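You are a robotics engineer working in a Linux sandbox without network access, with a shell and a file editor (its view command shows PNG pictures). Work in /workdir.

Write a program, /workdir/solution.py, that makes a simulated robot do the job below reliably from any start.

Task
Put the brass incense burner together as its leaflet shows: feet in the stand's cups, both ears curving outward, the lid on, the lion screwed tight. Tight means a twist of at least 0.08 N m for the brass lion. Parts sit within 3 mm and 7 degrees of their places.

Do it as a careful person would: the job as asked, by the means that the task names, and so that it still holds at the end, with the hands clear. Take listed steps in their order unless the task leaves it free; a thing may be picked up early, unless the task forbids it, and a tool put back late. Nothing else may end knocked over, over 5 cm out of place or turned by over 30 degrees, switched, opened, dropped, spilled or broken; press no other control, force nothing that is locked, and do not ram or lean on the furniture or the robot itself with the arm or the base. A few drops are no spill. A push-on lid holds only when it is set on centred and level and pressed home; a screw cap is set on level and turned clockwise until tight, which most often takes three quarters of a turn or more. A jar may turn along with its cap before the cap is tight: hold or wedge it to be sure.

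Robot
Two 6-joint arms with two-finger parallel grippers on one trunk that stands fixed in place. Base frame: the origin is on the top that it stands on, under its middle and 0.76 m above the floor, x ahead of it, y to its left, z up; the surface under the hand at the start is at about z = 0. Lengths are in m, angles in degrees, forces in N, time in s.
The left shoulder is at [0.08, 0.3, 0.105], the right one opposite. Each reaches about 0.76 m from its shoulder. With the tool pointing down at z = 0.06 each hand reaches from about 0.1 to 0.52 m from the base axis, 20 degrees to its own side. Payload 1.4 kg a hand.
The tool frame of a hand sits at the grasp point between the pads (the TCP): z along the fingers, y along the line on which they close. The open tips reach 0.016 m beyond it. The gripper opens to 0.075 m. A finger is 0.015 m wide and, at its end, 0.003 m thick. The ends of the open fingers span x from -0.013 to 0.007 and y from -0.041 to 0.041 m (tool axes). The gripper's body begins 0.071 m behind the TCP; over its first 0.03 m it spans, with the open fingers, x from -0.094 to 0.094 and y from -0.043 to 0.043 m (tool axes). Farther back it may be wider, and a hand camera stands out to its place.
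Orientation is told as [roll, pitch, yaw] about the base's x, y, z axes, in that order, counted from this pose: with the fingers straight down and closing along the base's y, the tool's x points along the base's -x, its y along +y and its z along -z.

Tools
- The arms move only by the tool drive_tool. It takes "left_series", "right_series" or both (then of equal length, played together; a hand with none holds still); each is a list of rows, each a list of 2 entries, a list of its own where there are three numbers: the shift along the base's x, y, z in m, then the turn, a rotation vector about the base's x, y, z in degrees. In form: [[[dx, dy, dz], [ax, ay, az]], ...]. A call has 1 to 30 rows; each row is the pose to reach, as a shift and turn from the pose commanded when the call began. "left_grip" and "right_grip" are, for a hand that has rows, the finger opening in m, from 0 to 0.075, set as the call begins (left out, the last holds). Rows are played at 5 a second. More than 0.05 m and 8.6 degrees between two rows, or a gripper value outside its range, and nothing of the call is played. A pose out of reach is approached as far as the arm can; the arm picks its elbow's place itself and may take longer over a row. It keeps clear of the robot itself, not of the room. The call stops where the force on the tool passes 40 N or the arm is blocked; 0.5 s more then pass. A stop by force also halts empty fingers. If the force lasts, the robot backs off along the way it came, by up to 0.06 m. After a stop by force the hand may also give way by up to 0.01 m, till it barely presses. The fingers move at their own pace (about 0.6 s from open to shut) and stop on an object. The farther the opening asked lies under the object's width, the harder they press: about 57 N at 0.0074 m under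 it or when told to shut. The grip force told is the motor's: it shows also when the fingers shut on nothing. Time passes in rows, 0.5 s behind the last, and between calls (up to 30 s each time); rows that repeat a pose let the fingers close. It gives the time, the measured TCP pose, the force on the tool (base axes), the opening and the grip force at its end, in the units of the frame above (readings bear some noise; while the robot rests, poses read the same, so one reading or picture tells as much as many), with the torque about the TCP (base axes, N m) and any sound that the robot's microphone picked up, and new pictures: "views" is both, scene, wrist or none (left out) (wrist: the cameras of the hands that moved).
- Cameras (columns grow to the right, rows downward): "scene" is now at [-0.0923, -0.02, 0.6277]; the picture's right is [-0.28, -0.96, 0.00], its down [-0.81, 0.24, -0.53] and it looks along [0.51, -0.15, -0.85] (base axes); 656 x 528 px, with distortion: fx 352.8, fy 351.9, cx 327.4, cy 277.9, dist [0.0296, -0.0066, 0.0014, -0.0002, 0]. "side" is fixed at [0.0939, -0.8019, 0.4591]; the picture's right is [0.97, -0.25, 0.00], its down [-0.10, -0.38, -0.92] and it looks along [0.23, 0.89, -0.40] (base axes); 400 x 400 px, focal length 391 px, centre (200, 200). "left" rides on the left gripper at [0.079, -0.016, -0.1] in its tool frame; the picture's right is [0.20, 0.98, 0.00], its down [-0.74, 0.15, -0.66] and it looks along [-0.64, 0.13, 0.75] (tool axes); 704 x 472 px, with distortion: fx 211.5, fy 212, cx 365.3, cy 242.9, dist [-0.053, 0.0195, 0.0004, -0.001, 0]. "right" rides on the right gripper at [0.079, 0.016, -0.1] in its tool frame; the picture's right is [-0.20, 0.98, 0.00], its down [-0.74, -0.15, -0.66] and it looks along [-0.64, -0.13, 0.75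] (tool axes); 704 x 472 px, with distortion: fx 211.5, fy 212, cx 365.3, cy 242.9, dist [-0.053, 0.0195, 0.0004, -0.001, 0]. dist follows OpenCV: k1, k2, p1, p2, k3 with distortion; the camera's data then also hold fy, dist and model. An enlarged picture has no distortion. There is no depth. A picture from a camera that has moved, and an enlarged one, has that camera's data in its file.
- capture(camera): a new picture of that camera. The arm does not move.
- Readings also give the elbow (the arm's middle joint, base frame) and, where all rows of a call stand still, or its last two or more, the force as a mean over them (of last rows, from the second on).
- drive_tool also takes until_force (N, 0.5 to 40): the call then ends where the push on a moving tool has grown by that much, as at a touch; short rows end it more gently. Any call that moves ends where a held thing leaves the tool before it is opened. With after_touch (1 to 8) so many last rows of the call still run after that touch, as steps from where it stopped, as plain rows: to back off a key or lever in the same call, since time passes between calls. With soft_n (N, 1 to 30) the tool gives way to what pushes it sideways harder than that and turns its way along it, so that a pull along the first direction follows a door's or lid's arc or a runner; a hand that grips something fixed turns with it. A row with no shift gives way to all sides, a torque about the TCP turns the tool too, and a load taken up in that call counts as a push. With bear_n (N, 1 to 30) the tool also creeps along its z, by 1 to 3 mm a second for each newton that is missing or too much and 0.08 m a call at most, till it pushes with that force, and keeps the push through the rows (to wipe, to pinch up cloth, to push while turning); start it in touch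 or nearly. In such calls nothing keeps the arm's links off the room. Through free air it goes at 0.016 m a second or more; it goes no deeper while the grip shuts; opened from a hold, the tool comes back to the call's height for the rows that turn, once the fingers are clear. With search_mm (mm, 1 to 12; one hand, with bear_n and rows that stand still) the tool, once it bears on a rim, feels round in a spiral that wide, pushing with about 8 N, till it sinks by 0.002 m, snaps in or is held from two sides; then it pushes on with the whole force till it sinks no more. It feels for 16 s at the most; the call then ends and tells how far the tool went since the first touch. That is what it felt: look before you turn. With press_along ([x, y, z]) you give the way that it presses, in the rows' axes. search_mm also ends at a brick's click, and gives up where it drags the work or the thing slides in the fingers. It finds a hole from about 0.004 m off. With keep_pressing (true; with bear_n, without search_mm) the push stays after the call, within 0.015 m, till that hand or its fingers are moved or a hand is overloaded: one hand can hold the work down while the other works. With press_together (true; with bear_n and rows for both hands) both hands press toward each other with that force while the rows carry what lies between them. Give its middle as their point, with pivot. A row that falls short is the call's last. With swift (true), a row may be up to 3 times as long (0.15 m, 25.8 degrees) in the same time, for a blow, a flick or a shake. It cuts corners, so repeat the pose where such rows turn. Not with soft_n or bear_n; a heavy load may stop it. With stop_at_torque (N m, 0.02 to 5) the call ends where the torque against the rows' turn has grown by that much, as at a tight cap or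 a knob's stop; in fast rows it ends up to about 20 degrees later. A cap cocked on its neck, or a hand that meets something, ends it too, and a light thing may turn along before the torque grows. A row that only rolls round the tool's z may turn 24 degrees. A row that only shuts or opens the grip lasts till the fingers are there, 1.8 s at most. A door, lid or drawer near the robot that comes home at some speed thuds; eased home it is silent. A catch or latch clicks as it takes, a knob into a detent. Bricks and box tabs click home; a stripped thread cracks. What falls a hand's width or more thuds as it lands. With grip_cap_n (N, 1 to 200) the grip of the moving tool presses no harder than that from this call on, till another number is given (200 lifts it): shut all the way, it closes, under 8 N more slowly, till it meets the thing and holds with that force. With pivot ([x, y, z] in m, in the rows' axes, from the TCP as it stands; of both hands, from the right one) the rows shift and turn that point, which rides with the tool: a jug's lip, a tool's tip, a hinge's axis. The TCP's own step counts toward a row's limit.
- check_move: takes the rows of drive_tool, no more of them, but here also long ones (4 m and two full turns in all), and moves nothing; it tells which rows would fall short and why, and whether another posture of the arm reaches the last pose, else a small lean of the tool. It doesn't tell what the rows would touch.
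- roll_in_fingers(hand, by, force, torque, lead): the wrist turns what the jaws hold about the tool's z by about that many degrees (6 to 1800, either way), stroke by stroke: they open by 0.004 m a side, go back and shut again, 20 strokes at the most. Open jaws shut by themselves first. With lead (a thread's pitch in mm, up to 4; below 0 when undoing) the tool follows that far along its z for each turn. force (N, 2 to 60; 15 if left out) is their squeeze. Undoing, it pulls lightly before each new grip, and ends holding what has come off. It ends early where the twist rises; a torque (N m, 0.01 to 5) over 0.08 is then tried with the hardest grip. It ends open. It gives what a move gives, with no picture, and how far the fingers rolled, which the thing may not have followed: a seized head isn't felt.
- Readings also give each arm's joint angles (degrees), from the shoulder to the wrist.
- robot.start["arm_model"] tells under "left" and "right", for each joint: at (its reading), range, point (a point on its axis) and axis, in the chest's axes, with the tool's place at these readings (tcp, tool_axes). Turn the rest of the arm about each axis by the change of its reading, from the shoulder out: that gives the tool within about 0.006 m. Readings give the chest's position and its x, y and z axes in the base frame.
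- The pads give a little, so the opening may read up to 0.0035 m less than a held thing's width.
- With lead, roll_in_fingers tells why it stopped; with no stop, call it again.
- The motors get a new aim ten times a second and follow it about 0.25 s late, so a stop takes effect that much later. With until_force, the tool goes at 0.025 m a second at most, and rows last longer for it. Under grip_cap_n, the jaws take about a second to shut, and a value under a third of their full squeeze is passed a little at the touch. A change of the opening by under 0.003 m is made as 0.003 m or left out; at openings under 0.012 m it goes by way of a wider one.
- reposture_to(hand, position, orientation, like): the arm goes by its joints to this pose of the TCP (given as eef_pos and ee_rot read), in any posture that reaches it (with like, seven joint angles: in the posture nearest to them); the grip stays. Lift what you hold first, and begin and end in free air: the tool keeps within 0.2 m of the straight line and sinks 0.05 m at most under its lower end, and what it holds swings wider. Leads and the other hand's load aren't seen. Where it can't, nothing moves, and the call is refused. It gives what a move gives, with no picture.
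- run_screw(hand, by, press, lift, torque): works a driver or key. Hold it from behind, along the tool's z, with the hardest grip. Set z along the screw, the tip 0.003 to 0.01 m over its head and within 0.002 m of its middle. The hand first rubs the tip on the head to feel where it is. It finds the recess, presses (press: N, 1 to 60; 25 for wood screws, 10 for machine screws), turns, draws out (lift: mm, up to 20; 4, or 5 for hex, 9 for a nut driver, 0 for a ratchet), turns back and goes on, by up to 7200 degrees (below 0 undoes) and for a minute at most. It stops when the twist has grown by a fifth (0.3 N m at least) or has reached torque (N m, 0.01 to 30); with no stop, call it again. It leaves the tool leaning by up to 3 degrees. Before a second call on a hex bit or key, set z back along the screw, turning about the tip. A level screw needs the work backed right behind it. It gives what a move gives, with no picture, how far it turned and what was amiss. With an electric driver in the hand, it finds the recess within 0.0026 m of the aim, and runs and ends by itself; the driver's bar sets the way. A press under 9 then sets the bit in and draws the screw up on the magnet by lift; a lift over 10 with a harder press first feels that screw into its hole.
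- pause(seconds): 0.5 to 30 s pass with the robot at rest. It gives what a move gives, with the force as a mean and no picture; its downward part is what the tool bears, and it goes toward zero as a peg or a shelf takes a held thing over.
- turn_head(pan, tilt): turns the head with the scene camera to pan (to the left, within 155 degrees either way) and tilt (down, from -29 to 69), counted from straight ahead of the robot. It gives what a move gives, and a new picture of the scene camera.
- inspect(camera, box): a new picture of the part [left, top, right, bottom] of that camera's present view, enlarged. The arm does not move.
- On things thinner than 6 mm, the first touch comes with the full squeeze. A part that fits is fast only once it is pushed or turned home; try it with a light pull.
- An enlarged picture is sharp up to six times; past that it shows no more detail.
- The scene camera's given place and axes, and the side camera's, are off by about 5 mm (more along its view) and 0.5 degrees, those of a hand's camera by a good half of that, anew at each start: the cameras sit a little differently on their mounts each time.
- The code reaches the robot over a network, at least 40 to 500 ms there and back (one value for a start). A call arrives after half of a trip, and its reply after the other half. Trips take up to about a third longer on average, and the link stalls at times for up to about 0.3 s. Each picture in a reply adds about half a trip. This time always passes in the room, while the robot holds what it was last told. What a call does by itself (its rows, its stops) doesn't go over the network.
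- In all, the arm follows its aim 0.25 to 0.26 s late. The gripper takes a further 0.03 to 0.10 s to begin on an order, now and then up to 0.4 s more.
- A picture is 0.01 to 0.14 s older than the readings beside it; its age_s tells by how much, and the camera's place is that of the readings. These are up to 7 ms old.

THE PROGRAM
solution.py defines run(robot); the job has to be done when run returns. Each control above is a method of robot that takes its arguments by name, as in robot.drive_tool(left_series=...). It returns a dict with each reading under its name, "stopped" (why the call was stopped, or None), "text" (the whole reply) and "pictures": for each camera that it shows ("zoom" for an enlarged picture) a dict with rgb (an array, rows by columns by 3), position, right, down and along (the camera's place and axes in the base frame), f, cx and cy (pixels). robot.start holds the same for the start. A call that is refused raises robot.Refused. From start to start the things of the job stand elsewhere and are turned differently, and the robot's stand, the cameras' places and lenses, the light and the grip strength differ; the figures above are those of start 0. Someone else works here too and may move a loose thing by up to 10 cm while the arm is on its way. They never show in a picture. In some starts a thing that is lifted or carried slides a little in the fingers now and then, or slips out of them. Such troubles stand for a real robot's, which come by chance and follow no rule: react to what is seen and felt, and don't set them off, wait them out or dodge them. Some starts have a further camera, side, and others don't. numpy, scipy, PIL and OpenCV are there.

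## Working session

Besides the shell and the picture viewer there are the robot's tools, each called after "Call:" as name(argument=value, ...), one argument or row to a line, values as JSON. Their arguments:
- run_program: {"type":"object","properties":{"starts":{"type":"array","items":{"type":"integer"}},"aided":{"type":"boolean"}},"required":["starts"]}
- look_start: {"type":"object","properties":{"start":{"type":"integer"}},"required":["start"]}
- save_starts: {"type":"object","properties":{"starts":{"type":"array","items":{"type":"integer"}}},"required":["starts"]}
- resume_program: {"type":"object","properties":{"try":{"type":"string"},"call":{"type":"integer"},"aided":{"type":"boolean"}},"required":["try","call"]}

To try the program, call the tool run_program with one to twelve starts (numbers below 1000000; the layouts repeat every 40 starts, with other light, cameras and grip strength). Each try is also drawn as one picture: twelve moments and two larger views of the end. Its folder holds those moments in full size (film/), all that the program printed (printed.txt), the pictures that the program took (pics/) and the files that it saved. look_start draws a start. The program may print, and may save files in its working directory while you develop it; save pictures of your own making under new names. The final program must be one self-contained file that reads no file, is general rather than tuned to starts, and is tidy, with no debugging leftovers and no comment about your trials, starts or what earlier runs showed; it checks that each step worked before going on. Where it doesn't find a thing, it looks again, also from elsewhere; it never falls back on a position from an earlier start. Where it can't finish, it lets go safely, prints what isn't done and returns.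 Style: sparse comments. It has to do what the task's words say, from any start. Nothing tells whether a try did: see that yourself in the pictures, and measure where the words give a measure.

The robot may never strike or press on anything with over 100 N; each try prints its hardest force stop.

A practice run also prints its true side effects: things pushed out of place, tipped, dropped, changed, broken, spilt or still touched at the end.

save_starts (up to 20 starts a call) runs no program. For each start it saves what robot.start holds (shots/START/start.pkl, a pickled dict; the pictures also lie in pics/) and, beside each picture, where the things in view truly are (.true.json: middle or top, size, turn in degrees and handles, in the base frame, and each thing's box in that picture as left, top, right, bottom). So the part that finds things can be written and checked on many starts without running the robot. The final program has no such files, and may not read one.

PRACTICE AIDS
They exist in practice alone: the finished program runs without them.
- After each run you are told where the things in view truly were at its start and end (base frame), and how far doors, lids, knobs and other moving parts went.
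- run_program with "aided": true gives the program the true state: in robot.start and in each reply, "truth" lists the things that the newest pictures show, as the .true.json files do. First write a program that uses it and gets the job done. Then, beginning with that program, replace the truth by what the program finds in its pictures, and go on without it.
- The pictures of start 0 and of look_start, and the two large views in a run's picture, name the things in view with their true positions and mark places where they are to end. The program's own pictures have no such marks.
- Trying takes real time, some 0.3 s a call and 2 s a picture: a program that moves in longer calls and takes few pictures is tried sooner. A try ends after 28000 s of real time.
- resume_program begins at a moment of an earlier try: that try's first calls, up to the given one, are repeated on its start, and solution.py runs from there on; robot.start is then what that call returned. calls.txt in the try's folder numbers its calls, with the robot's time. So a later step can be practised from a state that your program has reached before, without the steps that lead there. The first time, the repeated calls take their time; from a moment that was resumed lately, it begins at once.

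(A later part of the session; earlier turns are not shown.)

```bash
cd /workdir/dev; cat src/25_parts.py src/30_vision.py
```

```text
# ---------------------------------------------------------------- the parts

FEET = np.array([[38 * np.cos(a), 38 * np.sin(a), 0] for a in np.radians([30, 150, 270])])
SOCKET_OUT, SOCKET_TOP, TENON = 57, 78.3, 17
NECK_TOP, KNOB_TOP, STUD_TOP = 104.2, 42.8, 50


def stand_shape():
    spool = [(0, 0), (63.7, 0), (63.7, 7.2), (56, 9.5), (47, 14), (49.8, 16.6), (61, 21.4), (60.6, 25.8),
             (59.6, 26.4), (0, 26.4)]
    cup = [(0, 26), (12, 26.39), (12, 34.4), (8.2, 34.4), (8.2, 26.5), (0, 26.5)]
    return Shape([lathe(spool)] + [lathe(cup, at, sides=24) for at in FEET])


def bowl_shape():
    belly = [(0, 30), (14, 30), (28.4, 33.9), (39.3, 41.2), (45.4, 49.8), (47.2, 58), (47.3, 68.5), (42.1, 77.1),
             (35.5, 83.3), (29, 88.3), (29, NECK_TOP), (26, NECK_TOP), (26, 60), (0, 60)]
    leg = [(0, 0), (4.2, 0), (6.4, 1.7), (7.4, 9), (6, 17.7), (6.8, 22.4), (9.9, 34), (4.2, 45.3), (0, 45.3)]
    socket = [(51.8, 7.3, 9.3), (SOCKET_TOP, 7.3, 9.3), (SOCKET_TOP, 5.4, 7.4), (75.5, 4.3, 6.3), (58, 4.3, 6.3)]
    return Shape([lathe(belly)] + [lathe(leg, at, sides=16) for at in FEET]
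                 + [capped([oblong(x, 0, *ring) for ring in socket]) for x in (SOCKET_OUT, -SOCKET_OUT)])


def lid_shape():
    dome = [(0, 0), (23.4, 0), (25, 6.8), (33.8, 6.8), (34, 8.3), (30.7, 15.6), (26.2, 20.6), (21.3, 25),
            (15.7, 27.4), (10.8, 29), (10.8, KNOB_TOP), (0, KNOB_TOP)]
    stud = [(0, 42.3), (2.8, KNOB_TOP), (2.8, 49), (2.1, STUD_TOP), (0, STUD_TOP)]
    return Shape([lathe(dome), lathe(stud, sides=16)])


def ear_shape():
    """Origin at the shoulder, tenon down, curving toward x."""
    tenon = [(-TENON, 2.6, 4.7), (2.2 - TENON, 4, 6), (0, 4, 6), (0, 5.5, 9)]
    blade = [(5.5, 17, -5.5, 17, 9), (7.7, 33, -3.5, 33.3, 11), (13.8, 46, 2.6, 48.1, 13),
             (23.6, 55.4, 12.6, 60.5, 15), (33.6, 57.9, 22.6, 65.9, 13)]
    rings = [oblong(0, 0, *ring) for ring in tenon]
    rings += [[[xi, -w, zi], [xi, w, zi], [xo, w, zo], [xo, -w, zo]] for xi, zi, xo, zo, w in blade]
    return Shape([capped(rings)], crease=8)


def lion_shape():
    """Origin under the base, facing -y."""
    stacks = [lathe([(0, 5), (3.1, 5), (3.1, 0), (12, 0), (12, 11), (0, 11)], sides=32),
              egg([0, 2.5, 20.8], [9.3, 14, 10.3], 9, 24), egg([0, -7.5, 35.7], [11, 10.4, 9.9], 0, 24),
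              egg([0, -16.8, 32.1], [6.1, 3.5, 4.4], 0, 16),
              rod([0, 12.6, 25.9], [0, 16.2, 29.6], 3.2, 4.3), rod([0, 16.2, 29.6], [0, 12, 39], 4.3, 1.9)]
    stacks += [rod([x, -9.1, 10.5], [x, -9.1, 25.1], 2.9) for x in (-6, 6)]
    stacks += [egg([10.4 * np.sin(a), -2.7, 35.1 + 10.4 * np.cos(a)], 1.9, 0, 10)
               for a in np.arange(-4, 5) * 31.7 * DEG]
    return Shape(stacks, crease=50)


def block_shape():
    return Shape([box(0, 0, 0, 12, 70, 35)] + [box(x, 0, 11.9, 28, 16.5, 16.5) for x in (-35, 35)],
                 tone="wood", spacing=2.5)


def leaflet_shape():
    """Origin in the middle of its front edge. The room behind it counts as part of it."""
    return Shape([capped([oblong(0, 225, 0, 210, 225), oblong(0, 293, 265, 210, 157)])], spacing=8)


SHAPES = {"stand": stand_shape(), "bowl": bowl_shape(), "lid": lid_shape(), "ear": ear_shape(),
          "lion": lion_shape(), "block": block_shape(), "leaflet": leaflet_shape()}

# Which of its own directions points down when a part rests on the table, the usual ways first.
UPRIGHT = (0, 0, -1)
RESTS = {"stand": [UPRIGHT], "bowl": [UPRIGHT], "block": [UPRIGHT], "lid": [UPRIGHT, (0.81, 0, 0.59)],
         "ear": [(-0.03, 1, -0.09), (-0.03, -1, -0.09), (0.93, 0, -0.38), (-0.92, 0, 0.38)],
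         "lion": [UPRIGHT, (-0.95, 0.3, 0.11), (0.95, 0.3, 0.11), (1, -0.1, 0.1), (-1, -0.1, 0.1), (0, -0.97, -0.25)]}


def resting(kind, down, xy=(0, 0), yaw=0):
    """The pose of a part that rests on the table with its middle over xy."""
    shape, down = SHAPES[kind], unit(down)
    axes = rot(EZ * yaw) @ rot(unit(np.cross(down, -EZ)) * np.arccos(-down[2]))
    return pose([*(xy - (axes @ shape.middle)[:2]), -(shape.hull @ axes[2]).min()], axes)


# Sections of a finger: z, the x of its sloping edge, and the y of its inner and outer face.
FINGER = np.array([(-60, -79, 2.7, 24.4), (-52.5, -63.3, 2.3, 23.3), (-39.5, -50, 1.7, 18.6), (-23.5, -36, 0.9, 11.5),
                   (-7.5, -22, 0, 5.7), (14.2, -2.2, -1, 2.3)])


def finger_section(z):
    return [np.interp(z, FINGER[:, 0], column) for column in FINGER.T[1:]]


def fingers_shape(gap):
    """Both fingers in the hand's frame, gap millimetres apart."""
    rings = np.array([[[6.3, gap / 2 + inner, z], [6.3, gap / 2 + outer, z], [far, gap / 2 + outer, z],
                       [far, gap / 2 + inner, z]] for z, far, inner, outer in FINGER])
    return Shape([capped(rings), capped(rings[:, ::-1] * [1, -1, 1])], crease=50, tone="dark", spacing=4)


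PALM = Shape([box(-43, 0, -87, -61, 50, 50), rod([-44, 0, -200], [-44, 0, -87], 32)], tone="dark")


# ---------------------------------------------------------------- fitting meshes to pictures

class Body:
    """A rigid thing: its pose, where it is expected before a fit, and the covariance of that."""

    def __init__(self, T, shape=None, spread=None):
        self.shape = shape
        self.expect(T, spread)

    def expect(self, T, spread):
        self.T, self.expected, self.doubt = T, T, spread


class Rider:
    """A shape that goes wherever a body goes."""

    def __init__(self, body, shape):
        self.body, self.shape = body, shape

    @property
    def T(self):
        return self.body.T


def doubt(xy, z, tilt, yaw):
    return np.diag([xy * MM, xy * MM, z * MM, tilt * DEG, tilt * DEG, yaw * DEG]) ** 2


def camera_pose(picture):
    axes = np.array([picture["right"], picture["down"], picture["along"]]).T
    return pose(picture["position"], Rotation.from_matrix(axes).as_matrix())


def brassiness(rgb):
    red, green, blue = np.moveaxis(rgb, -1, 0)
    return (np.minimum(red, 1.5 * green) - blue) / (red + blue + 12)


def likeness(rgb, tone):
    """How well colours suit a material, from 0 to 1."""
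    warmth = brassiness(rgb)
    if tone == "dark":
        return np.clip((190 - rgb.max(-1)) / 90, 0, 1) * np.clip((0.3 - warmth) / 0.15, 0, 1)
    return np.clip((warmth - 0.2) / (0.3 if tone == "brass" else 0.1), 0, 1)


class View:
    """An undistorted picture from a camera that rides on a body."""

    def __init__(self, picture, body, mount=None):
        self.body, self.mount = body, np.eye(4) if mount is None else mount
        self.f = np.array([picture["f"], picture.get("fy", picture["f"])])
        self.centre = np.array([picture["cx"], picture["cy"]]) - 0.5
        self.lens = picture.get("dist")
        self.matrix = np.array([[self.f[0], 0, self.centre[0]], [0, self.f[1], self.centre[1]], [0, 0, 1]])
        self.rgb = np.asarray(picture["rgb"])
        if self.lens is not None:
            self.rgb = cv2.undistort(self.rgb, self.matrix, np.array(self.lens, float))
        self.size = np.array(self.rgb.shape[1::-1])
        self.blurred = {}

    @property
    def T(self):
        return self.body.T @ self.mount

    def project(self, points):
        p = apply(inv(self.T), points)
        return p[..., :2] / np.maximum(p[..., 2:], 1e-3) * self.f + self.centre

    def rays(self, pixels):
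        xy = (np.asarray(pixels, float) - self.centre) / self.f
        return np.concatenate([xy, np.ones_like(xy[..., :1])], -1) @ self.T[:3, :3].T

    def on_level(self, pixels, height):
        rays, eye = self.rays(pixels), self.T[:3, 3]
        return eye + rays * (height - eye[2]) / np.minimum(rays[..., 2:], -1e-3)

    def inside(self, pixels, margin=0):
        return ((pixels > margin) & (pixels < self.size - 1 - margin)).all(-1)

    def smooth(self, scale):
        if scale not in self.blurred:
            self.blurred[scale] = cv2.GaussianBlur(self.rgb.astype(np.float32), (0, 0), 0.6 * scale)
        return self.blurred[scale]

    def hidden(self, points, bodies):
        """Which of these points lie behind one of the bodies."""
        eye = self.T[:3, 3]
        covered = np.zeros(len(points), bool)
        for body in bodies:
            back, shape = inv(body.T), body.shape
            local_eye = apply(back, eye)
            rays = apply(back, points) - local_eye
            near = np.flatnonzero(~covered & (np.linalg.norm(
                np.cross(unit(rays), shape.middle - local_eye), axis=1) < shape.radius))
            if not len(near):
                continue
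            reach = ((shape.quads[:, 0] - local_eye) * shape.normals).sum(1)
            front = reach < 0
            quads, rays = shape.quads[front] - local_eye, rays[near]
            walls = unit(np.cross(quads, np.roll(quads, -1, 1)) * 1e6).astype(np.float32)
            probe = rays.astype(np.float32)
            i, j = np.nonzero((probe @ walls[:, 0].T <= 0) & (probe @ walls[:, 2].T <= 0))
            hit = ((probe[i] * walls[j, 1]).sum(1) <= 0) & ((probe[i] * walls[j, 3]).sum(1) <= 0)
            i, j = i[hit], j[hit]
            share = reach[front][j] / np.minimum((rays[i] * shape.normals[front][j]).sum(1), -1e-12)
            covered[near[i[(1 - share) * np.linalg.norm(rays[i], axis=1) > 0.5 * MM]]] = True
        return covered

    def contour(self, body, blockers, count=260):
        """Visible outline and crease points of a body: places, picture normals, outline flags, sources."""
        shape, eye = body.shape, apply(inv(body.T), self.T[:3, 3])
        ray = unit(shape.edges.mean(1) - eye)
        facing = (shape.sides * ray[:, None]).sum(2) < 0
        outline = facing[:, 0] != facing[:, 1]
        index = np.flatnonzero(outline | (shape.sharp & facing[:, 0]))
        normal = np.cross(shape.edges[index, 1] - shape.edges[index, 0], ray[index])
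        length = np.cumsum(np.linalg.norm(normal, axis=1))
        step = np.interp((np.arange(2 * count) + 0.5) * length[-1] / (2 * count),
                         np.r_[0, length], np.arange(len(index) + 1))
        index, normal, share = index[step.astype(int)], unit(normal[step.astype(int)]), step[:, None] % 1
        outward = unit(shape.sides[index].sum(1))
        normal *= np.where((normal * outward).sum(1) < 0, -1, 1)[:, None]
        local = shape.edges[index, 0] * (1 - share) + shape.edges[index, 1] * share
        points = apply(body.T, local)
        keep = np.flatnonzero(self.inside(self.project(points), 4))
        lifted = local + 0.15 * MM * np.where(outline[index, None], normal, outward)
        keep = keep[~self.hidden(apply(body.T, lifted[keep]), blockers)]
        across = unit((normal[keep] @ body.T[:3, :3].T @ self.T[:3, :3])[:, :2])
        return points[keep], across, outline[index[keep]], (index[keep], share[keep])

    def edges_near(self, pixels, across, outline, span, tone):
        """The four likeliest edges on each point's normal: offsets in pixels and strengths."""
        scale = max(1, int(round(span / 9)))
        reach = int(np.ceil(span / scale)) + 4
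        steps = np.arange(-reach, reach + 1) * scale
        line = pixels[:, None] + steps[:, None] * across[:, None]
        along = across[:, None, ::-1] * [1, -1] * 1.5 * scale
        colour = sum(cv2.remap(self.smooth(scale), (line + k * along).astype(np.float32), None,
                               cv2.INTER_LINEAR, borderMode=cv2.BORDER_REPLICATE) for k in (-1, 0, 1)) / 3
        slope = np.linalg.norm(np.gradient(colour, axis=1), axis=2)
        suits = likeness(colour, tone)

        def at(values, k):
            return values[:, 3 + k:values.shape[1] - 3 + k]

        before, here, after = at(slope, -1), at(slope, 0), at(slope, 1)
        ridge = np.maximum(here - np.minimum(at(slope, -3), at(slope, 3)) - 0.7, 0)
        strength = ridge / (ridge + 0.04 * (at(colour.max(2), 0) + 40))
        inner, outer = at(suits, -2), at(suits, 2)
        strength *= np.where(outline[:, None], 0.45 * inner + 0.55 * np.maximum(inner - outer, 0),
                             0.45 * np.minimum(inner, outer))
        strength *= (here > before) & (here >= after)
        place = steps[3:-3] + scale * np.clip(
            0.5 * (after - before) / np.maximum(2 * here - before - after, 1e-6), -0.5, 0.5)
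        best = np.argsort(-strength, 1)[:, :4]
        return np.take_along_axis(place, best, 1), np.take_along_axis(strength, best, 1)


class Match:
    """The edges found near one body's contour in one view."""

    def __init__(self, view, body, blockers, span):
        self.view, self.body = view, body
        self.points, across, self.outline, self.source = view.contour(body, blockers)
        self.valid = len(self.points) >= 12
        if not self.valid:
            return
        T = view.T
        p = apply(inv(T), self.points)
        self.pixels, self.across = view.project(self.points), across
        self.pull = (np.c_[across, -(across * p[:, :2] / p[:, 2:]).sum(1)] * view.f[0] / p[:, 2:]) @ T[:3, :3].T
        self.per_mm = np.median(view.f[0] / p[:, 2]) * MM
        self.span = max(span * self.per_mm, 2.5)
        self.grain = max(0.7, 0.2 * self.per_mm)
        self.places, self.strengths = view.edges_near(self.pixels, across, self.outline, self.span, body.shape.tone)

    def jacobian(self, free):
        J = np.zeros((len(self.points), 6 * len(free)))
        for body, sign in ((self.body, 1), (self.view.body, -1)):
            if body in free:
                k = 6 * free.index(body)
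                J[:, k:k + 6] += sign * np.c_[self.pull, np.cross(self.points - body.T[:3, 3], self.pull)]
        return J

    def targets(self, moved, width):
        """Where each point is drawn to and how firmly."""
        width = max(width * self.span, self.grain)
        like = self.strengths * np.exp(-0.5 * ((self.places - moved[:, None]) / width) ** 2)
        total = like.sum(1) + 1e-9
        return (like * self.places).sum(1) / total, total / (total + 0.25) * 0.25 / width ** 2

    def support(self):
        """How much of the contour lies on an edge, from 0 to 1."""
        near = np.exp(-0.5 * (self.places / (1.5 * self.grain)) ** 2)
        return (np.minimum(self.strengths / 0.2, 1) * near).max(1).sum() / (len(near) + 8)


def fit(views, bodies, free, blockers=(), spans=(5, 2.5, 1.2, 1.2), links=()):
    """Moves the free bodies till the meshes lie on the pictures' edges. Returns each body's support per view.

    A link (body, carrier, relative pose, doubt) keeps a body near its place on another."""
    blockers = [*bodies, *(b for b in blockers if b not in bodies)]
    for span in spans:
        matches = [m for m in (Match(v, b, blockers, span) for v in views for b in bodies) if m.valid]
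        jacobians = [m.jacobian(free) for m in matches]
        firm = block_diag(*(np.linalg.inv(body.doubt) for body in free))
        wanted = firm @ np.concatenate([offset(body.expected, body.T) for body in free])
        for body, carrier, relative, slack in links:
            rows = np.zeros((6, 6 * len(free)))
            i, j = 6 * free.index(body), 6 * free.index(carrier)
            rows[:, i:i + 6], rows[:, j:j + 6] = np.eye(6), -lever(body.T[:3, 3] - carrier.T[:3, 3])
            weighted = rows.T @ np.linalg.inv(slack)
            firm, wanted = firm + weighted @ rows, wanted + weighted @ offset(carrier.T @ relative, body.T)
        step = np.zeros(6 * len(free))
        for width in np.geomspace(0.6, 0.15, 14):
            A, b = firm.copy(), wanted.copy()
            for match, J in zip(matches, jacobians):
                goal, weight = match.targets(J @ step, width)
                A += (J.T * weight) @ J
                b += J.T @ (weight * goal)
            step = np.linalg.solve(A, b)
        for k, body in enumerate(free):
            body.T = nudge(body.T, step[6 * k:6 * k + 6])
    left = np.linalg.inv(firm + 0.3 * (A - firm))
    for k, body in enumerate(free):
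        body.doubt_left = left[6 * k:6 * k + 6, 6 * k:6 * k + 6]
    return {(v, b): m.support() for v in views for b in bodies for m in [Match(v, b, blockers, 1)] if m.valid}


def aim(view, bodies, blockers, degrees):
    """Swings a camera so that the bodies' outlines fall on the edges of the brass in its picture."""
    found = [view.contour(body, [*bodies, *blockers], 100) for body in bodies]
    points, across, outline = (np.concatenate([f[k] for f in found]) for k in range(3))
    if outline.sum() < 20:
        return
    T, across = view.T, across[outline]
    local = apply(inv(T), points[outline])
    gap = max(2, int(view.f[0] * 0.5 * DEG))
    brass = likeness(view.smooth(gap), "brass")
    grid = np.arange(-degrees, degrees + 0.1, 0.5) * DEG
    swings = np.array([(a, b, 0) for a in grid for b in grid])
    p = local @ Rotation.from_rotvec(swings).as_matrix()
    pixels = p[..., :2] / p[..., 2:] * view.f + view.centre
    inner, outer = (cv2.remap(brass, (pixels + k * gap * across).astype(np.float32), None, cv2.INTER_LINEAR,
                              borderMode=cv2.BORDER_REPLICATE) for k in (-1, 1))
    best = swings[np.argmax((inner - 0.8 * outer).mean(1) - 0.05 * (swings ** 2).sum(1) / grid[0] ** 2)]
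    view.body.T = T @ pose(axes=rot(best)) @ inv(view.mount)
```

```bash
cd /workdir/dev; cat src/35_pictures.py src/37_search.py src/40_arm.py src/45_hand.py
```

```text
def box_round(view, points, least=0):
    """The part of a camera's own picture that shows these points, or None."""
    local = apply(inv(view.T), points)
    local = local[(local[:, 2] > 0.01) & (np.linalg.norm(local[:, :2], axis=1) < 2.2 * local[:, 2])]
    if not len(local):
        return None
    lens = np.zeros(5) if view.lens is None else np.array(view.lens, float)
    pixels = cv2.projectPoints(local, np.zeros(3), np.zeros(3), view.matrix, lens)[0][:, 0]
    middle, half = (pixels.max(0) + pixels.min(0)) / 2, np.maximum(np.ptp(pixels, axis=0), least) / 2
    low, high = np.maximum(middle - half, 0).astype(int), np.minimum(middle + half, view.size).astype(int)
    return [*low.tolist(), *high.tolist()] if (high - low).min() > 20 else None


def mosaic(robot, camera, box, size):
    """One sharp picture of a large part of a camera's view, pieced together from enlargements."""
    low, high = np.array(box[:2]), np.array(box[2:])
    counts = np.ceil((high - low) / (size / 2.6)).astype(int)
    tiles = []
    for index in itertools.product(*map(range, counts)):
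        corners = low + (high - low) * (np.array([index, index]) + [[0], [1]]) / counts + [[-6], [6]]
        part = np.clip(corners, 0, size).astype(int).ravel().tolist()
        tiles.append(robot.inspect(camera=camera, box=part)["pictures"]["zoom"])
    f = np.mean([tile["f"] for tile in tiles])
    starts = np.array([[-tile["cx"], -tile["cy"]] for tile in tiles]) * [[f / tile["f"]] for tile in tiles]
    ends = starts + [np.array(tile["rgb"].shape[1::-1]) * f / tile["f"] for tile in tiles]
    centre = -starts.min(0)
    canvas = np.zeros((*(ends.max(0) + centre).astype(int)[::-1], 3), np.uint8)
    for tile, start in zip(tiles, starts + centre):
        scale = f / tile["f"]
        warp = np.c_[np.eye(2) * scale, start + 4.5 * scale - 0.5]
        cv2.warpAffine(np.asarray(tile["rgb"])[4:-4, 4:-4], warp, canvas.shape[1::-1], canvas, cv2.INTER_LINEAR,
                       cv2.BORDER_TRANSPARENT)
    return {**tiles[0], "rgb": canvas, "f": f, "fy": f, "cx": centre[0], "cy": centre[1]}


# ---------------------------------------------------------------- searching the table

def leaflet_in(view):
    """The leaflet's pose: where a band inside its border is brightest against a band outside."""
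    along = np.linspace(0.05, 0.95, 10)[:, None]
    board = pose(axes=rot(EX * 63 * DEG))
    best, grid = np.array([0.5, 0, -90 * DEG]), np.array([0.25, 0.4, 75 * DEG])
    for band, counts in ((0.016, (36, 56, 31)), (0.006, (13, 13, 13)), (0.003, (9, 9, 9))):
        bright = np.log(view.smooth(max(1, round(band * view.f[0] / 1.6))).max(2) + 10)
        rings = []
        for inset in (band, -band):
            corners = np.array([[-1, 0, 0], [1, 0, 0], [1, 1, 0], [-1, 1, 0]]) * [0.21 - inset, 0.297 - 2 * inset, 0]
            ring = np.vstack([a + along * (b - a) for a, b in zip(corners, np.roll(corners, -1, 0))])
            rings.append(apply(board, ring + inset * EY))
        xs, ys, yaws = (c + np.linspace(-g, g, n) for c, g, n in zip(best, grid, counts))
        places = np.array([(x, y, 0) for x in xs for y in ys])[:, None]
        scores = []
        for yaw in yaws:
            inner, outer = (cv2.remap(bright, view.project(places + ring @ rot(EZ * yaw).T).astype(np.float32), None,
                                      cv2.INTER_LINEAR, borderMode=cv2.BORDER_REPLICATE) for ring in rings)
            scores.append(np.clip(inner - outer, -0.3, 0.25).mean(1) + 0.15 * inner.mean(1))
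        k, i = np.unravel_index(np.argmax(scores), np.shape(scores))
        best, grid = np.array([*places[i, 0, :2], yaws[k]]), 3 * grid / (np.array(counts) - 1)
    return pose([*best[:2], 0], rot(EZ * best[2]))


class Chart:
    """A picture redrawn on the table's plane, with a map for each material: 1 yes, -1 no, 0 hidden."""

    STEP, CORNER, SIZE = 0.002, np.array([-0.06, -0.56]), (450, 560)

    def __init__(self, view):
        self.eye = view.T[:3, 3]
        self.places = np.dstack(np.meshgrid(*map(np.arange, self.SIZE))) * self.STEP + self.CORNER
        pixels = view.project(np.dstack([self.places, np.zeros(self.SIZE[::-1])]))
        colour = cv2.remap(view.smooth(2), pixels.astype(np.float32), None, cv2.INTER_LINEAR)
        self.seen = view.inside(pixels, 12) & (colour.max(2) > 8)
        middle = self.seen & (np.linalg.norm(self.places - [0.22, -0.02], axis=2) < 0.18)
        red, green, blue = np.moveaxis(colour / np.median(colour[middle if middle.any() else self.seen], 0), 2, 0)
        yellow, ruddy = (green - blue) / (green + blue + 0.08), (red - green) / (red + green + 0.08)
        brass = np.clip(np.minimum(yellow - 0.19, 2 * ruddy + 0.02) / 0.06, -1, 1)
        wood = np.clip(np.minimum(ruddy - 0.065, yellow) / 0.035, -1, 1) * (brass < 0)
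        self.maps = {"brass": brass * self.seen, "wood": wood * self.seen}
        self.bare = self.seen & (np.abs(yellow) < 0.1) & (np.abs(ruddy) < 0.06) & (green > 0.55)

    def cells(self, points):
        """Where the rays through these points meet the table, in cells."""
        spread = self.eye[2] / np.maximum(self.eye[2] - points[..., 2:], 0.05)
        return (self.eye[:2] + (points[..., :2] - self.eye[:2]) * spread - self.CORNER) / self.STEP

    def outline(self, shape, T):
        """The cells that a body covers, as a padded mask and that mask's corner."""
        cells = np.round(self.cells(apply(T, shape.cloud))).astype(int)
        corner = cells.min(0) - 6
        mask = np.zeros((cells.max(0) + 7 - corner)[::-1], np.uint8)
        mask[tuple((cells - corner).T[::-1])] = 1
        return cv2.morphologyEx(mask, cv2.MORPH_CLOSE, np.ones((3, 3))), corner

    def window(self, values, corner, size):
        warp = np.float32([[1, 0, -corner[0]], [0, 1, -corner[1]]])
        return cv2.warpAffine(values.astype(np.float32), warp, tuple(map(int, size)), flags=cv2.INTER_NEAREST)

    def cover(self, body):
        mask, corner = self.outline(body.shape, body.T)
        covered = self.window(cv2.dilate(mask, np.ones((3, 3))), -corner, self.SIZE) > 0
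        for values in self.maps.values():
            values[covered] = 0

    def cover_leaflet(self, leaflet):
        corners = apply(leaflet.T, [[-0.21, 0, 0], [0.21, 0, 0], [0.21, 0.136, 0.265], [-0.21, 0.136, 0.265]])
        covered = cv2.fillConvexPoly(np.zeros(self.seen.shape, np.uint8), self.cells(corners).astype(np.int32), 1) > 0
        self.bare &= ~covered
        for values in self.maps.values():
            values[covered] = np.minimum(values[covered], 0.1)

    def match(self, shape, T, reach):
        """Slides a body up to reach over the table to where its outline suits the map best: score and pose."""
        mask, corner = self.outline(shape, T)
        rim = cv2.dilate(mask, np.ones((7, 7))) - mask
        template = (0.6 * mask / mask.sum() - 0.4 * rim / rim.sum()).astype(np.float32)
        n = int(reach / self.STEP)
        patch = self.window(self.maps[shape.tone], corner - n, np.array(mask.shape[::-1]) + 2 * n)
        _, score, _, place = cv2.minMaxLoc(cv2.matchTemplate(patch, template, cv2.TM_CCORR))
        shrink = 1 - apply(T, shape.middle)[2] / self.eye[2]
        return score, shifted(T, [*((np.array(place) - n) * self.STEP * shrink), 0])

    def search(self, shape, poses, count):
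        """The likeliest poses of a body anywhere on the table, from poses given about the origin."""
        solid = cv2.erode((self.maps[shape.tone] > 0.5).astype(np.uint8), np.ones((3, 3)))
        seeds = self.places[solid > 0]
        squares, index, sizes = np.unique(seeds // 0.09, axis=0, return_inverse=True, return_counts=True)
        found = []
        for k in np.flatnonzero(sizes >= 6):
            for T in poses:
                shrink = 1 - apply(T, shape.middle)[2] / self.eye[2]
                xy = self.eye[:2] + (seeds[index.ravel() == k].mean(0) - self.eye[:2]) * shrink
                found.append(self.match(shape, shifted(T, [*xy, 0]), 0.055))
        found = sorted(found, key=lambda f: -f[0])[:6 * count]
        found = sorted((self.match(shape, T, 0.008) for _, T in found), key=lambda f: -f[0])
        best = []
        for score, T in found:
            steps = [offset(T, other) for _, other in best]
            if all(np.linalg.norm(s[:3]) > 0.015 or np.linalg.norm(s[3:]) > 22 * DEG for s in steps):
                best.append((score, T))
        return best[:count]


# ---------------------------------------------------------------- moving an arm

DEAD_BAND = np.array([0.25, 0.7, 0.75, 0.95, 0.65, 0.7]) * DEG
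STIFFNESS = np.array([80, 80, 80, 10, 10, 10.0])
OPEN = 0.075


class Trouble(Exception):
    """A step did not work out and may be tried again."""


def between(a, b, n):
    return [a + (b - a) * k / n for k in range(1, n + 1)]


class Drive:
    """The motors of one arm. Each joint rests within a dead band of its aim, so aims lead the wanted angles."""

    def __init__(self, robot, side):
        self.robot, self.side = robot, side
        self.chain = Chain(robot.start["arm_model"][side], np.array(robot.start["chest position"]))
        self.sag, self.band = np.zeros(6), DEAD_BAND.copy()
        self.weight, self.weight_at, self.opening = 0, np.zeros(3), OPEN
        self.take(robot.start)
        self.resync()

    @staticmethod
    def pose_in(reply, side):
        turn = Rotation.from_euler("xyz", reply[side + "_ee_rot"], degrees=True).as_matrix()
        return pose(reply[side + "_eef_pos"], turn @ TOOL_DOWN)

    def take(self, reply):
        self.reply, self.gap = reply, reply[self.side + "_finger_gap"]
        self.q = self.chain.ik(self.pose_in(reply, self.side))

    def resync(self):
        """Makes the present pose the commanded one."""
        self.aim = self.q
        self.take(self.robot.reposture_to(hand=self.side, position=self.reply[self.side + "_eef_pos"],
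                                          orientation=self.reply[self.side + "_ee_rot"]))

    def play(self, aims, grip=None, **options):
        steps = []
        for before, aim in zip([self.aim, *aims], aims):
            d = offset(self.chain.fk(aim), self.chain.fk(before))
            size = max(np.linalg.norm(d[:3]) / 0.035, np.linalg.norm(d[3:]) / (7 * DEG),
                       np.abs(aim - before).max() / (7 * DEG))
            steps += between(before, aim, int(size) + 1)
        if grip is not None:
            options[self.side + "_grip"] = float(np.clip(grip, 0, OPEN))
            self.opening = grip or self.opening
        for k in range(0, len(steps), 30):
            start, chunk = self.chain.fk(self.aim), steps[k:k + 30]
            rows = [[d[:3].tolist(), (d[3:] / DEG).tolist()] for d in (offset(self.chain.fk(q), start) for q in chunk)]
            self.take(self.robot.drive_tool(**{self.side + "_series": rows}, **options))
            self.aim = chunk[-1]
            if why := self.reply["stopped"]:
                self.resync()
                raise Trouble(why)

    def set_grip(self, grip, **options):
        self.play([self.aim] * 2, grip, **options)

    def lead(self, q, push=0):
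        """What the aims have to add to these angles to bear the load and to push down with a force."""
        J = lever(self.chain.fk(q)[:3, :3] @ self.weight_at) @ self.chain.jacobian(q)
        return self.sag + J[2] * (self.weight - push) / STIFFNESS

    def follow(self, path, push=0, learn=True, **options):
        """Leads the joints along a path, pushing down meanwhile if asked to, and leaves them slack at its end."""
        lean, aims = np.zeros(6), []
        for before, q in zip([self.q, *path], path):
            lean = np.clip(lean + (q - before) / (0.04 * DEG), -1, 1)
            aims.append(q + self.lead(q, push) + self.band * lean)
        self.play([*aims, *aims[-1:] * 3, path[-1] + self.lead(path[-1])], **options)
        if learn and not push:
            short = np.where(np.abs(lean) == 1, np.clip(path[-1] - self.q, -2 * DEG, 2 * DEG), 0)
            self.sag += 0.35 * short
            self.band = np.clip(self.band + 0.2 * short * lean, 0.5 * DEAD_BAND, 2.5 * DEAD_BAND)

    def settle(self, goal, point, within, tries=8):
        """Brings a point of the hand to its place at the goal, each time moving only the joints that pay."""
        J = lever(self.chain.fk(goal)[:3, :3] @ point) @ self.chain.jacobian(goal)
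        J[3:] *= 0.05
        scatter = (J ** 2).sum(0) * (0.12 * DEG) ** 2
        for _ in range(tries):
            miss = J @ (goal - self.q)
            if np.linalg.norm(miss) < within:
                return
            options = []
            for chosen in itertools.product((False, True), repeat=6):
                step = np.zeros(6)
                if any(chosen):
                    step[[*chosen]] = np.linalg.lstsq(J[:, [*chosen]], miss, rcond=None)[0]
                    options.append((((miss - J @ step) ** 2).sum() + scatter[[*chosen]].sum(), step))
            step = min(options, key=lambda option: option[0])[1]
            self.follow([self.q + np.where(step != 0, np.sign(step) * np.maximum(np.abs(step), 0.05 * DEG), 0)])


# ---------------------------------------------------------------- where a hand truly is

def gripper_balls():
    """Balls that fill the shut gripper of the right arm: centre, radius, and the side to which they open."""
    balls, z = [], 14.5
    while z > -60:
        far, inner, outer = finger_section(z)
        r = (outer - inner) / 2
        step = max(1.4 * r, 3)
        balls += [(x, side * (inner + r), z, r, side) for side in (-1, 1)
                  for x in np.linspace(far + r, 6.3 - r, int((6.3 - far - 2 * r) / step) + 2)]
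        z -= step
    balls += [(x, y, -74, 19, 0) for x in (-81, -56, -31, -6) for y in (-48, -24, 0, 24, 48)]
    balls += [(-44, 0, z, 37, 0) for z in (-105, -135, -166)]
    balls += [(10, 3, -108, 13, 0), (35, 7, -108, 13, 0), (58, 11, -108, 13, 0), (83, 16, -106, 24, 0)]
    return np.array(balls) * [MM, MM, MM, MM, 1]


# Balls along the links, each as a blend of the skeleton's points.
LINK_BALLS = np.array([np.maximum(1 - np.abs(np.arange(4) - s), 0) for s in (*np.linspace(0.8, 2, 7), 2.5, 3)])


def heading_pose(position, heading, tilt):
    return pose(position, rot(EZ * heading) @ rot(-EY * tilt) @ TOOL_DOWN)


class Arm(Drive):
    """An arm with a running estimate of how its hand lies off the motors' readings."""

    def __init__(self, robot, side):
        super().__init__(robot, side)
        self.outward = np.sign(self.chain.base[1])
        self.balls = gripper_balls() * [1, -self.outward, 1, 1, -self.outward]
        self.radii = np.r_[self.balls[:, 3], np.full(len(LINK_BALLS), 0.05)]
        self.held, self.hold, self.grip, self.calibrated = None, None, None, False
        self.errors = np.zeros(self.effects(self.q).shape[1])
        self.unknown = np.eye(len(self.errors))
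        self.last_seen = self.q
        picture = robot.start["pictures"][side]
        start = Drive.pose_in(robot.start, side)
        self.hand = Body(start)
        self.camera = View(picture, self.hand, inv(start) @ camera_pose(picture))

    def effects(self, q):
        """How each unknown moves the hand: drift, joint zeros, gear ratios, bending, the base, the camera's mount."""
        tool, points, axes = self.chain.frames(q)
        J, wrist = self.chain.jacobian(q), apply(tool, self.chain.wrist)
        weights = [((points[1] + points[2]) / 2, 13), ((points[2] + points[3]) / 2, 10), ((points[3] + wrist) / 2, 4.5),
                   (wrist, 4), (wrist + 0.07 * tool[:3, 2], 7.5), (apply(tool, self.weight_at), self.weight)]
        load = np.array([sum(np.cross(at - points[j], -weight * EZ) @ axes[j] for at, weight in weights[max(j - 1, 0):])
                         for j in range(6)])
        mount = block_diag(tool[:3, :3] * 0.5 * MM, tool[:3, :3] * 0.4 * DEG)
        return np.hstack([J * np.array([0.1, 0.12, 0.12, 0.25, 0.45, 0.45]) * DEG, J * 1.8 * DEG,
                          J * (q - np.radians([0, 0, 100, 50, 90, 0])) * 0.012,
                          J * load * np.array([0, 0.3, 0.3, 1.2, 2.5, 2.5]) * DEG,
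                          lever(tool[:3, 3] - self.chain.base) @ np.sqrt(doubt(7, 3, 1.2, 0.7)), mount])

    def fading(self, q):
        fade = np.ones(len(self.errors))
        fade[:6] = np.exp(-np.abs(q - self.last_seen).sum() / (50 * DEG))
        return fade

    def true(self, q):
        return nudge(self.chain.fk(q), self.effects(q) @ (self.fading(q) * self.errors))

    def joints_for(self, T):
        """The readings at which the hand truly has this pose; NaN where there are none."""
        q = self.chain.ik(T)
        for _ in range(3):
            if np.isnan(q).any():
                break
            q = self.chain.ik(self.chain.fk(q) @ inv(self.true(q)) @ T)
        return q

    def expect(self):
        """Sets the hand's body to where the readings put it."""
        fade, X = self.fading(self.q), self.effects(self.q)
        self.errors, self.last_seen = self.errors * fade, self.q
        self.unknown = self.unknown * np.outer(fade, fade) + np.diag(1 - fade ** 2)
        self.hand.expect(self.true(self.q), X @ self.unknown @ X.T + doubt(0.3, 0.3, 0.1, 0.1))
        if self.held:
            self.held.T = self.hand.T @ self.hold

    def learn(self):
        """Takes in where the last fit has found the hand."""
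        gain = self.unknown @ self.effects(self.q).T @ np.linalg.inv(self.hand.doubt)
        self.errors = self.errors + gain @ offset(self.hand.T, self.hand.expected)
        self.unknown = self.unknown - gain @ (self.hand.doubt - self.hand.doubt_left) @ gain.T

    def screens(self):
        """The bodies of the arm that may hide things."""
        points = self.chain.skeleton(self.q) / MM
        links = Shape([rod(a, b, 42, sides=8) for a, b in zip(points, points[1:])])
        return [Rider(self.hand, fingers_shape(self.gap / MM + 1.5)), Rider(self.hand, PALM), Body(np.eye(4), links)]

    def gripper(self, hand, gap):
        return apply(hand, self.balls[:, :3] + self.balls[:, 4:] * EY * np.asarray(gap)[..., None, None] / 2)

    def bulk(self, q, hand, gap):
        """The centres of the balls that stand for gripper and links, for one posture or a stack of them."""
        return np.concatenate([self.gripper(hand, gap), LINK_BALLS @ self.chain.skeleton(q)], -2)

    def volume(self, path, gap):
        """The balls of the arm and its load at each posture of a path: centres and radii."""
        hands = np.array([self.true(q) for q in path])
        load = apply(hands @ self.hold, self.held.shape.sparse) if self.held else np.zeros((len(path), 0, 3))
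        return np.hstack([self.bulk(np.array(path), hands, gap), load]), np.r_[self.radii, np.zeros(load.shape[1])]

    def strain(self, q):
        """How awkward postures are; infinite for those that are out of bounds."""
        room = self.chain.room(q) / DEG
        q = np.nan_to_num(q) / DEG
        allowed = (room > 3) & (q[..., 0] < 88) & (q[..., 0] > -60) & (q[..., 1] > -36) & (q[..., 2] > 22)
        return np.where(allowed, 3 / np.maximum(room, 3) + ((q[..., 4] - 90) / 75) ** 4 + (q[..., 5] / 115) ** 4
                        + np.maximum(45 - q[..., 2], 0) / 25 + np.maximum(-15 - q[..., 1], 0) / 20, np.inf)

    def eased(self, T):
        """Joints for a pose, or for the nearest one tipped outward that the wrist allows."""
        across = unit(np.cross(T[:3, 3] - self.chain.base, EZ))
        for tip in range(0, 70, 3):
            q = self.joints_for(nudge(T, np.r_[0, 0, 0, across * tip * DEG]))
            if np.isfinite(self.strain(q)):
                return q
        return np.full(6, np.nan)

    def tucked(self, heading, radius=0.25, height=0.28, tilt=45):
        place = self.chain.base[:2] + radius * np.array([np.cos(heading), np.sin(heading)])
        return self.chain.ik(heading_pose([*place, height], heading, tilt * DEG))

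    @property
    def parking(self):
        """Out of the scene camera's way, but low over the table as long as there is a load."""
        if self.held:
            return self.tucked(-self.outward * 20 * DEG, 0.2, 0.16, 20)
        return self.tucked(self.outward * 50 * DEG, 0.2, 0.25, 35)

    def bearing(self, point):
        return np.arctan2(point[1] - self.chain.base[1], point[0] - self.chain.base[0])
```

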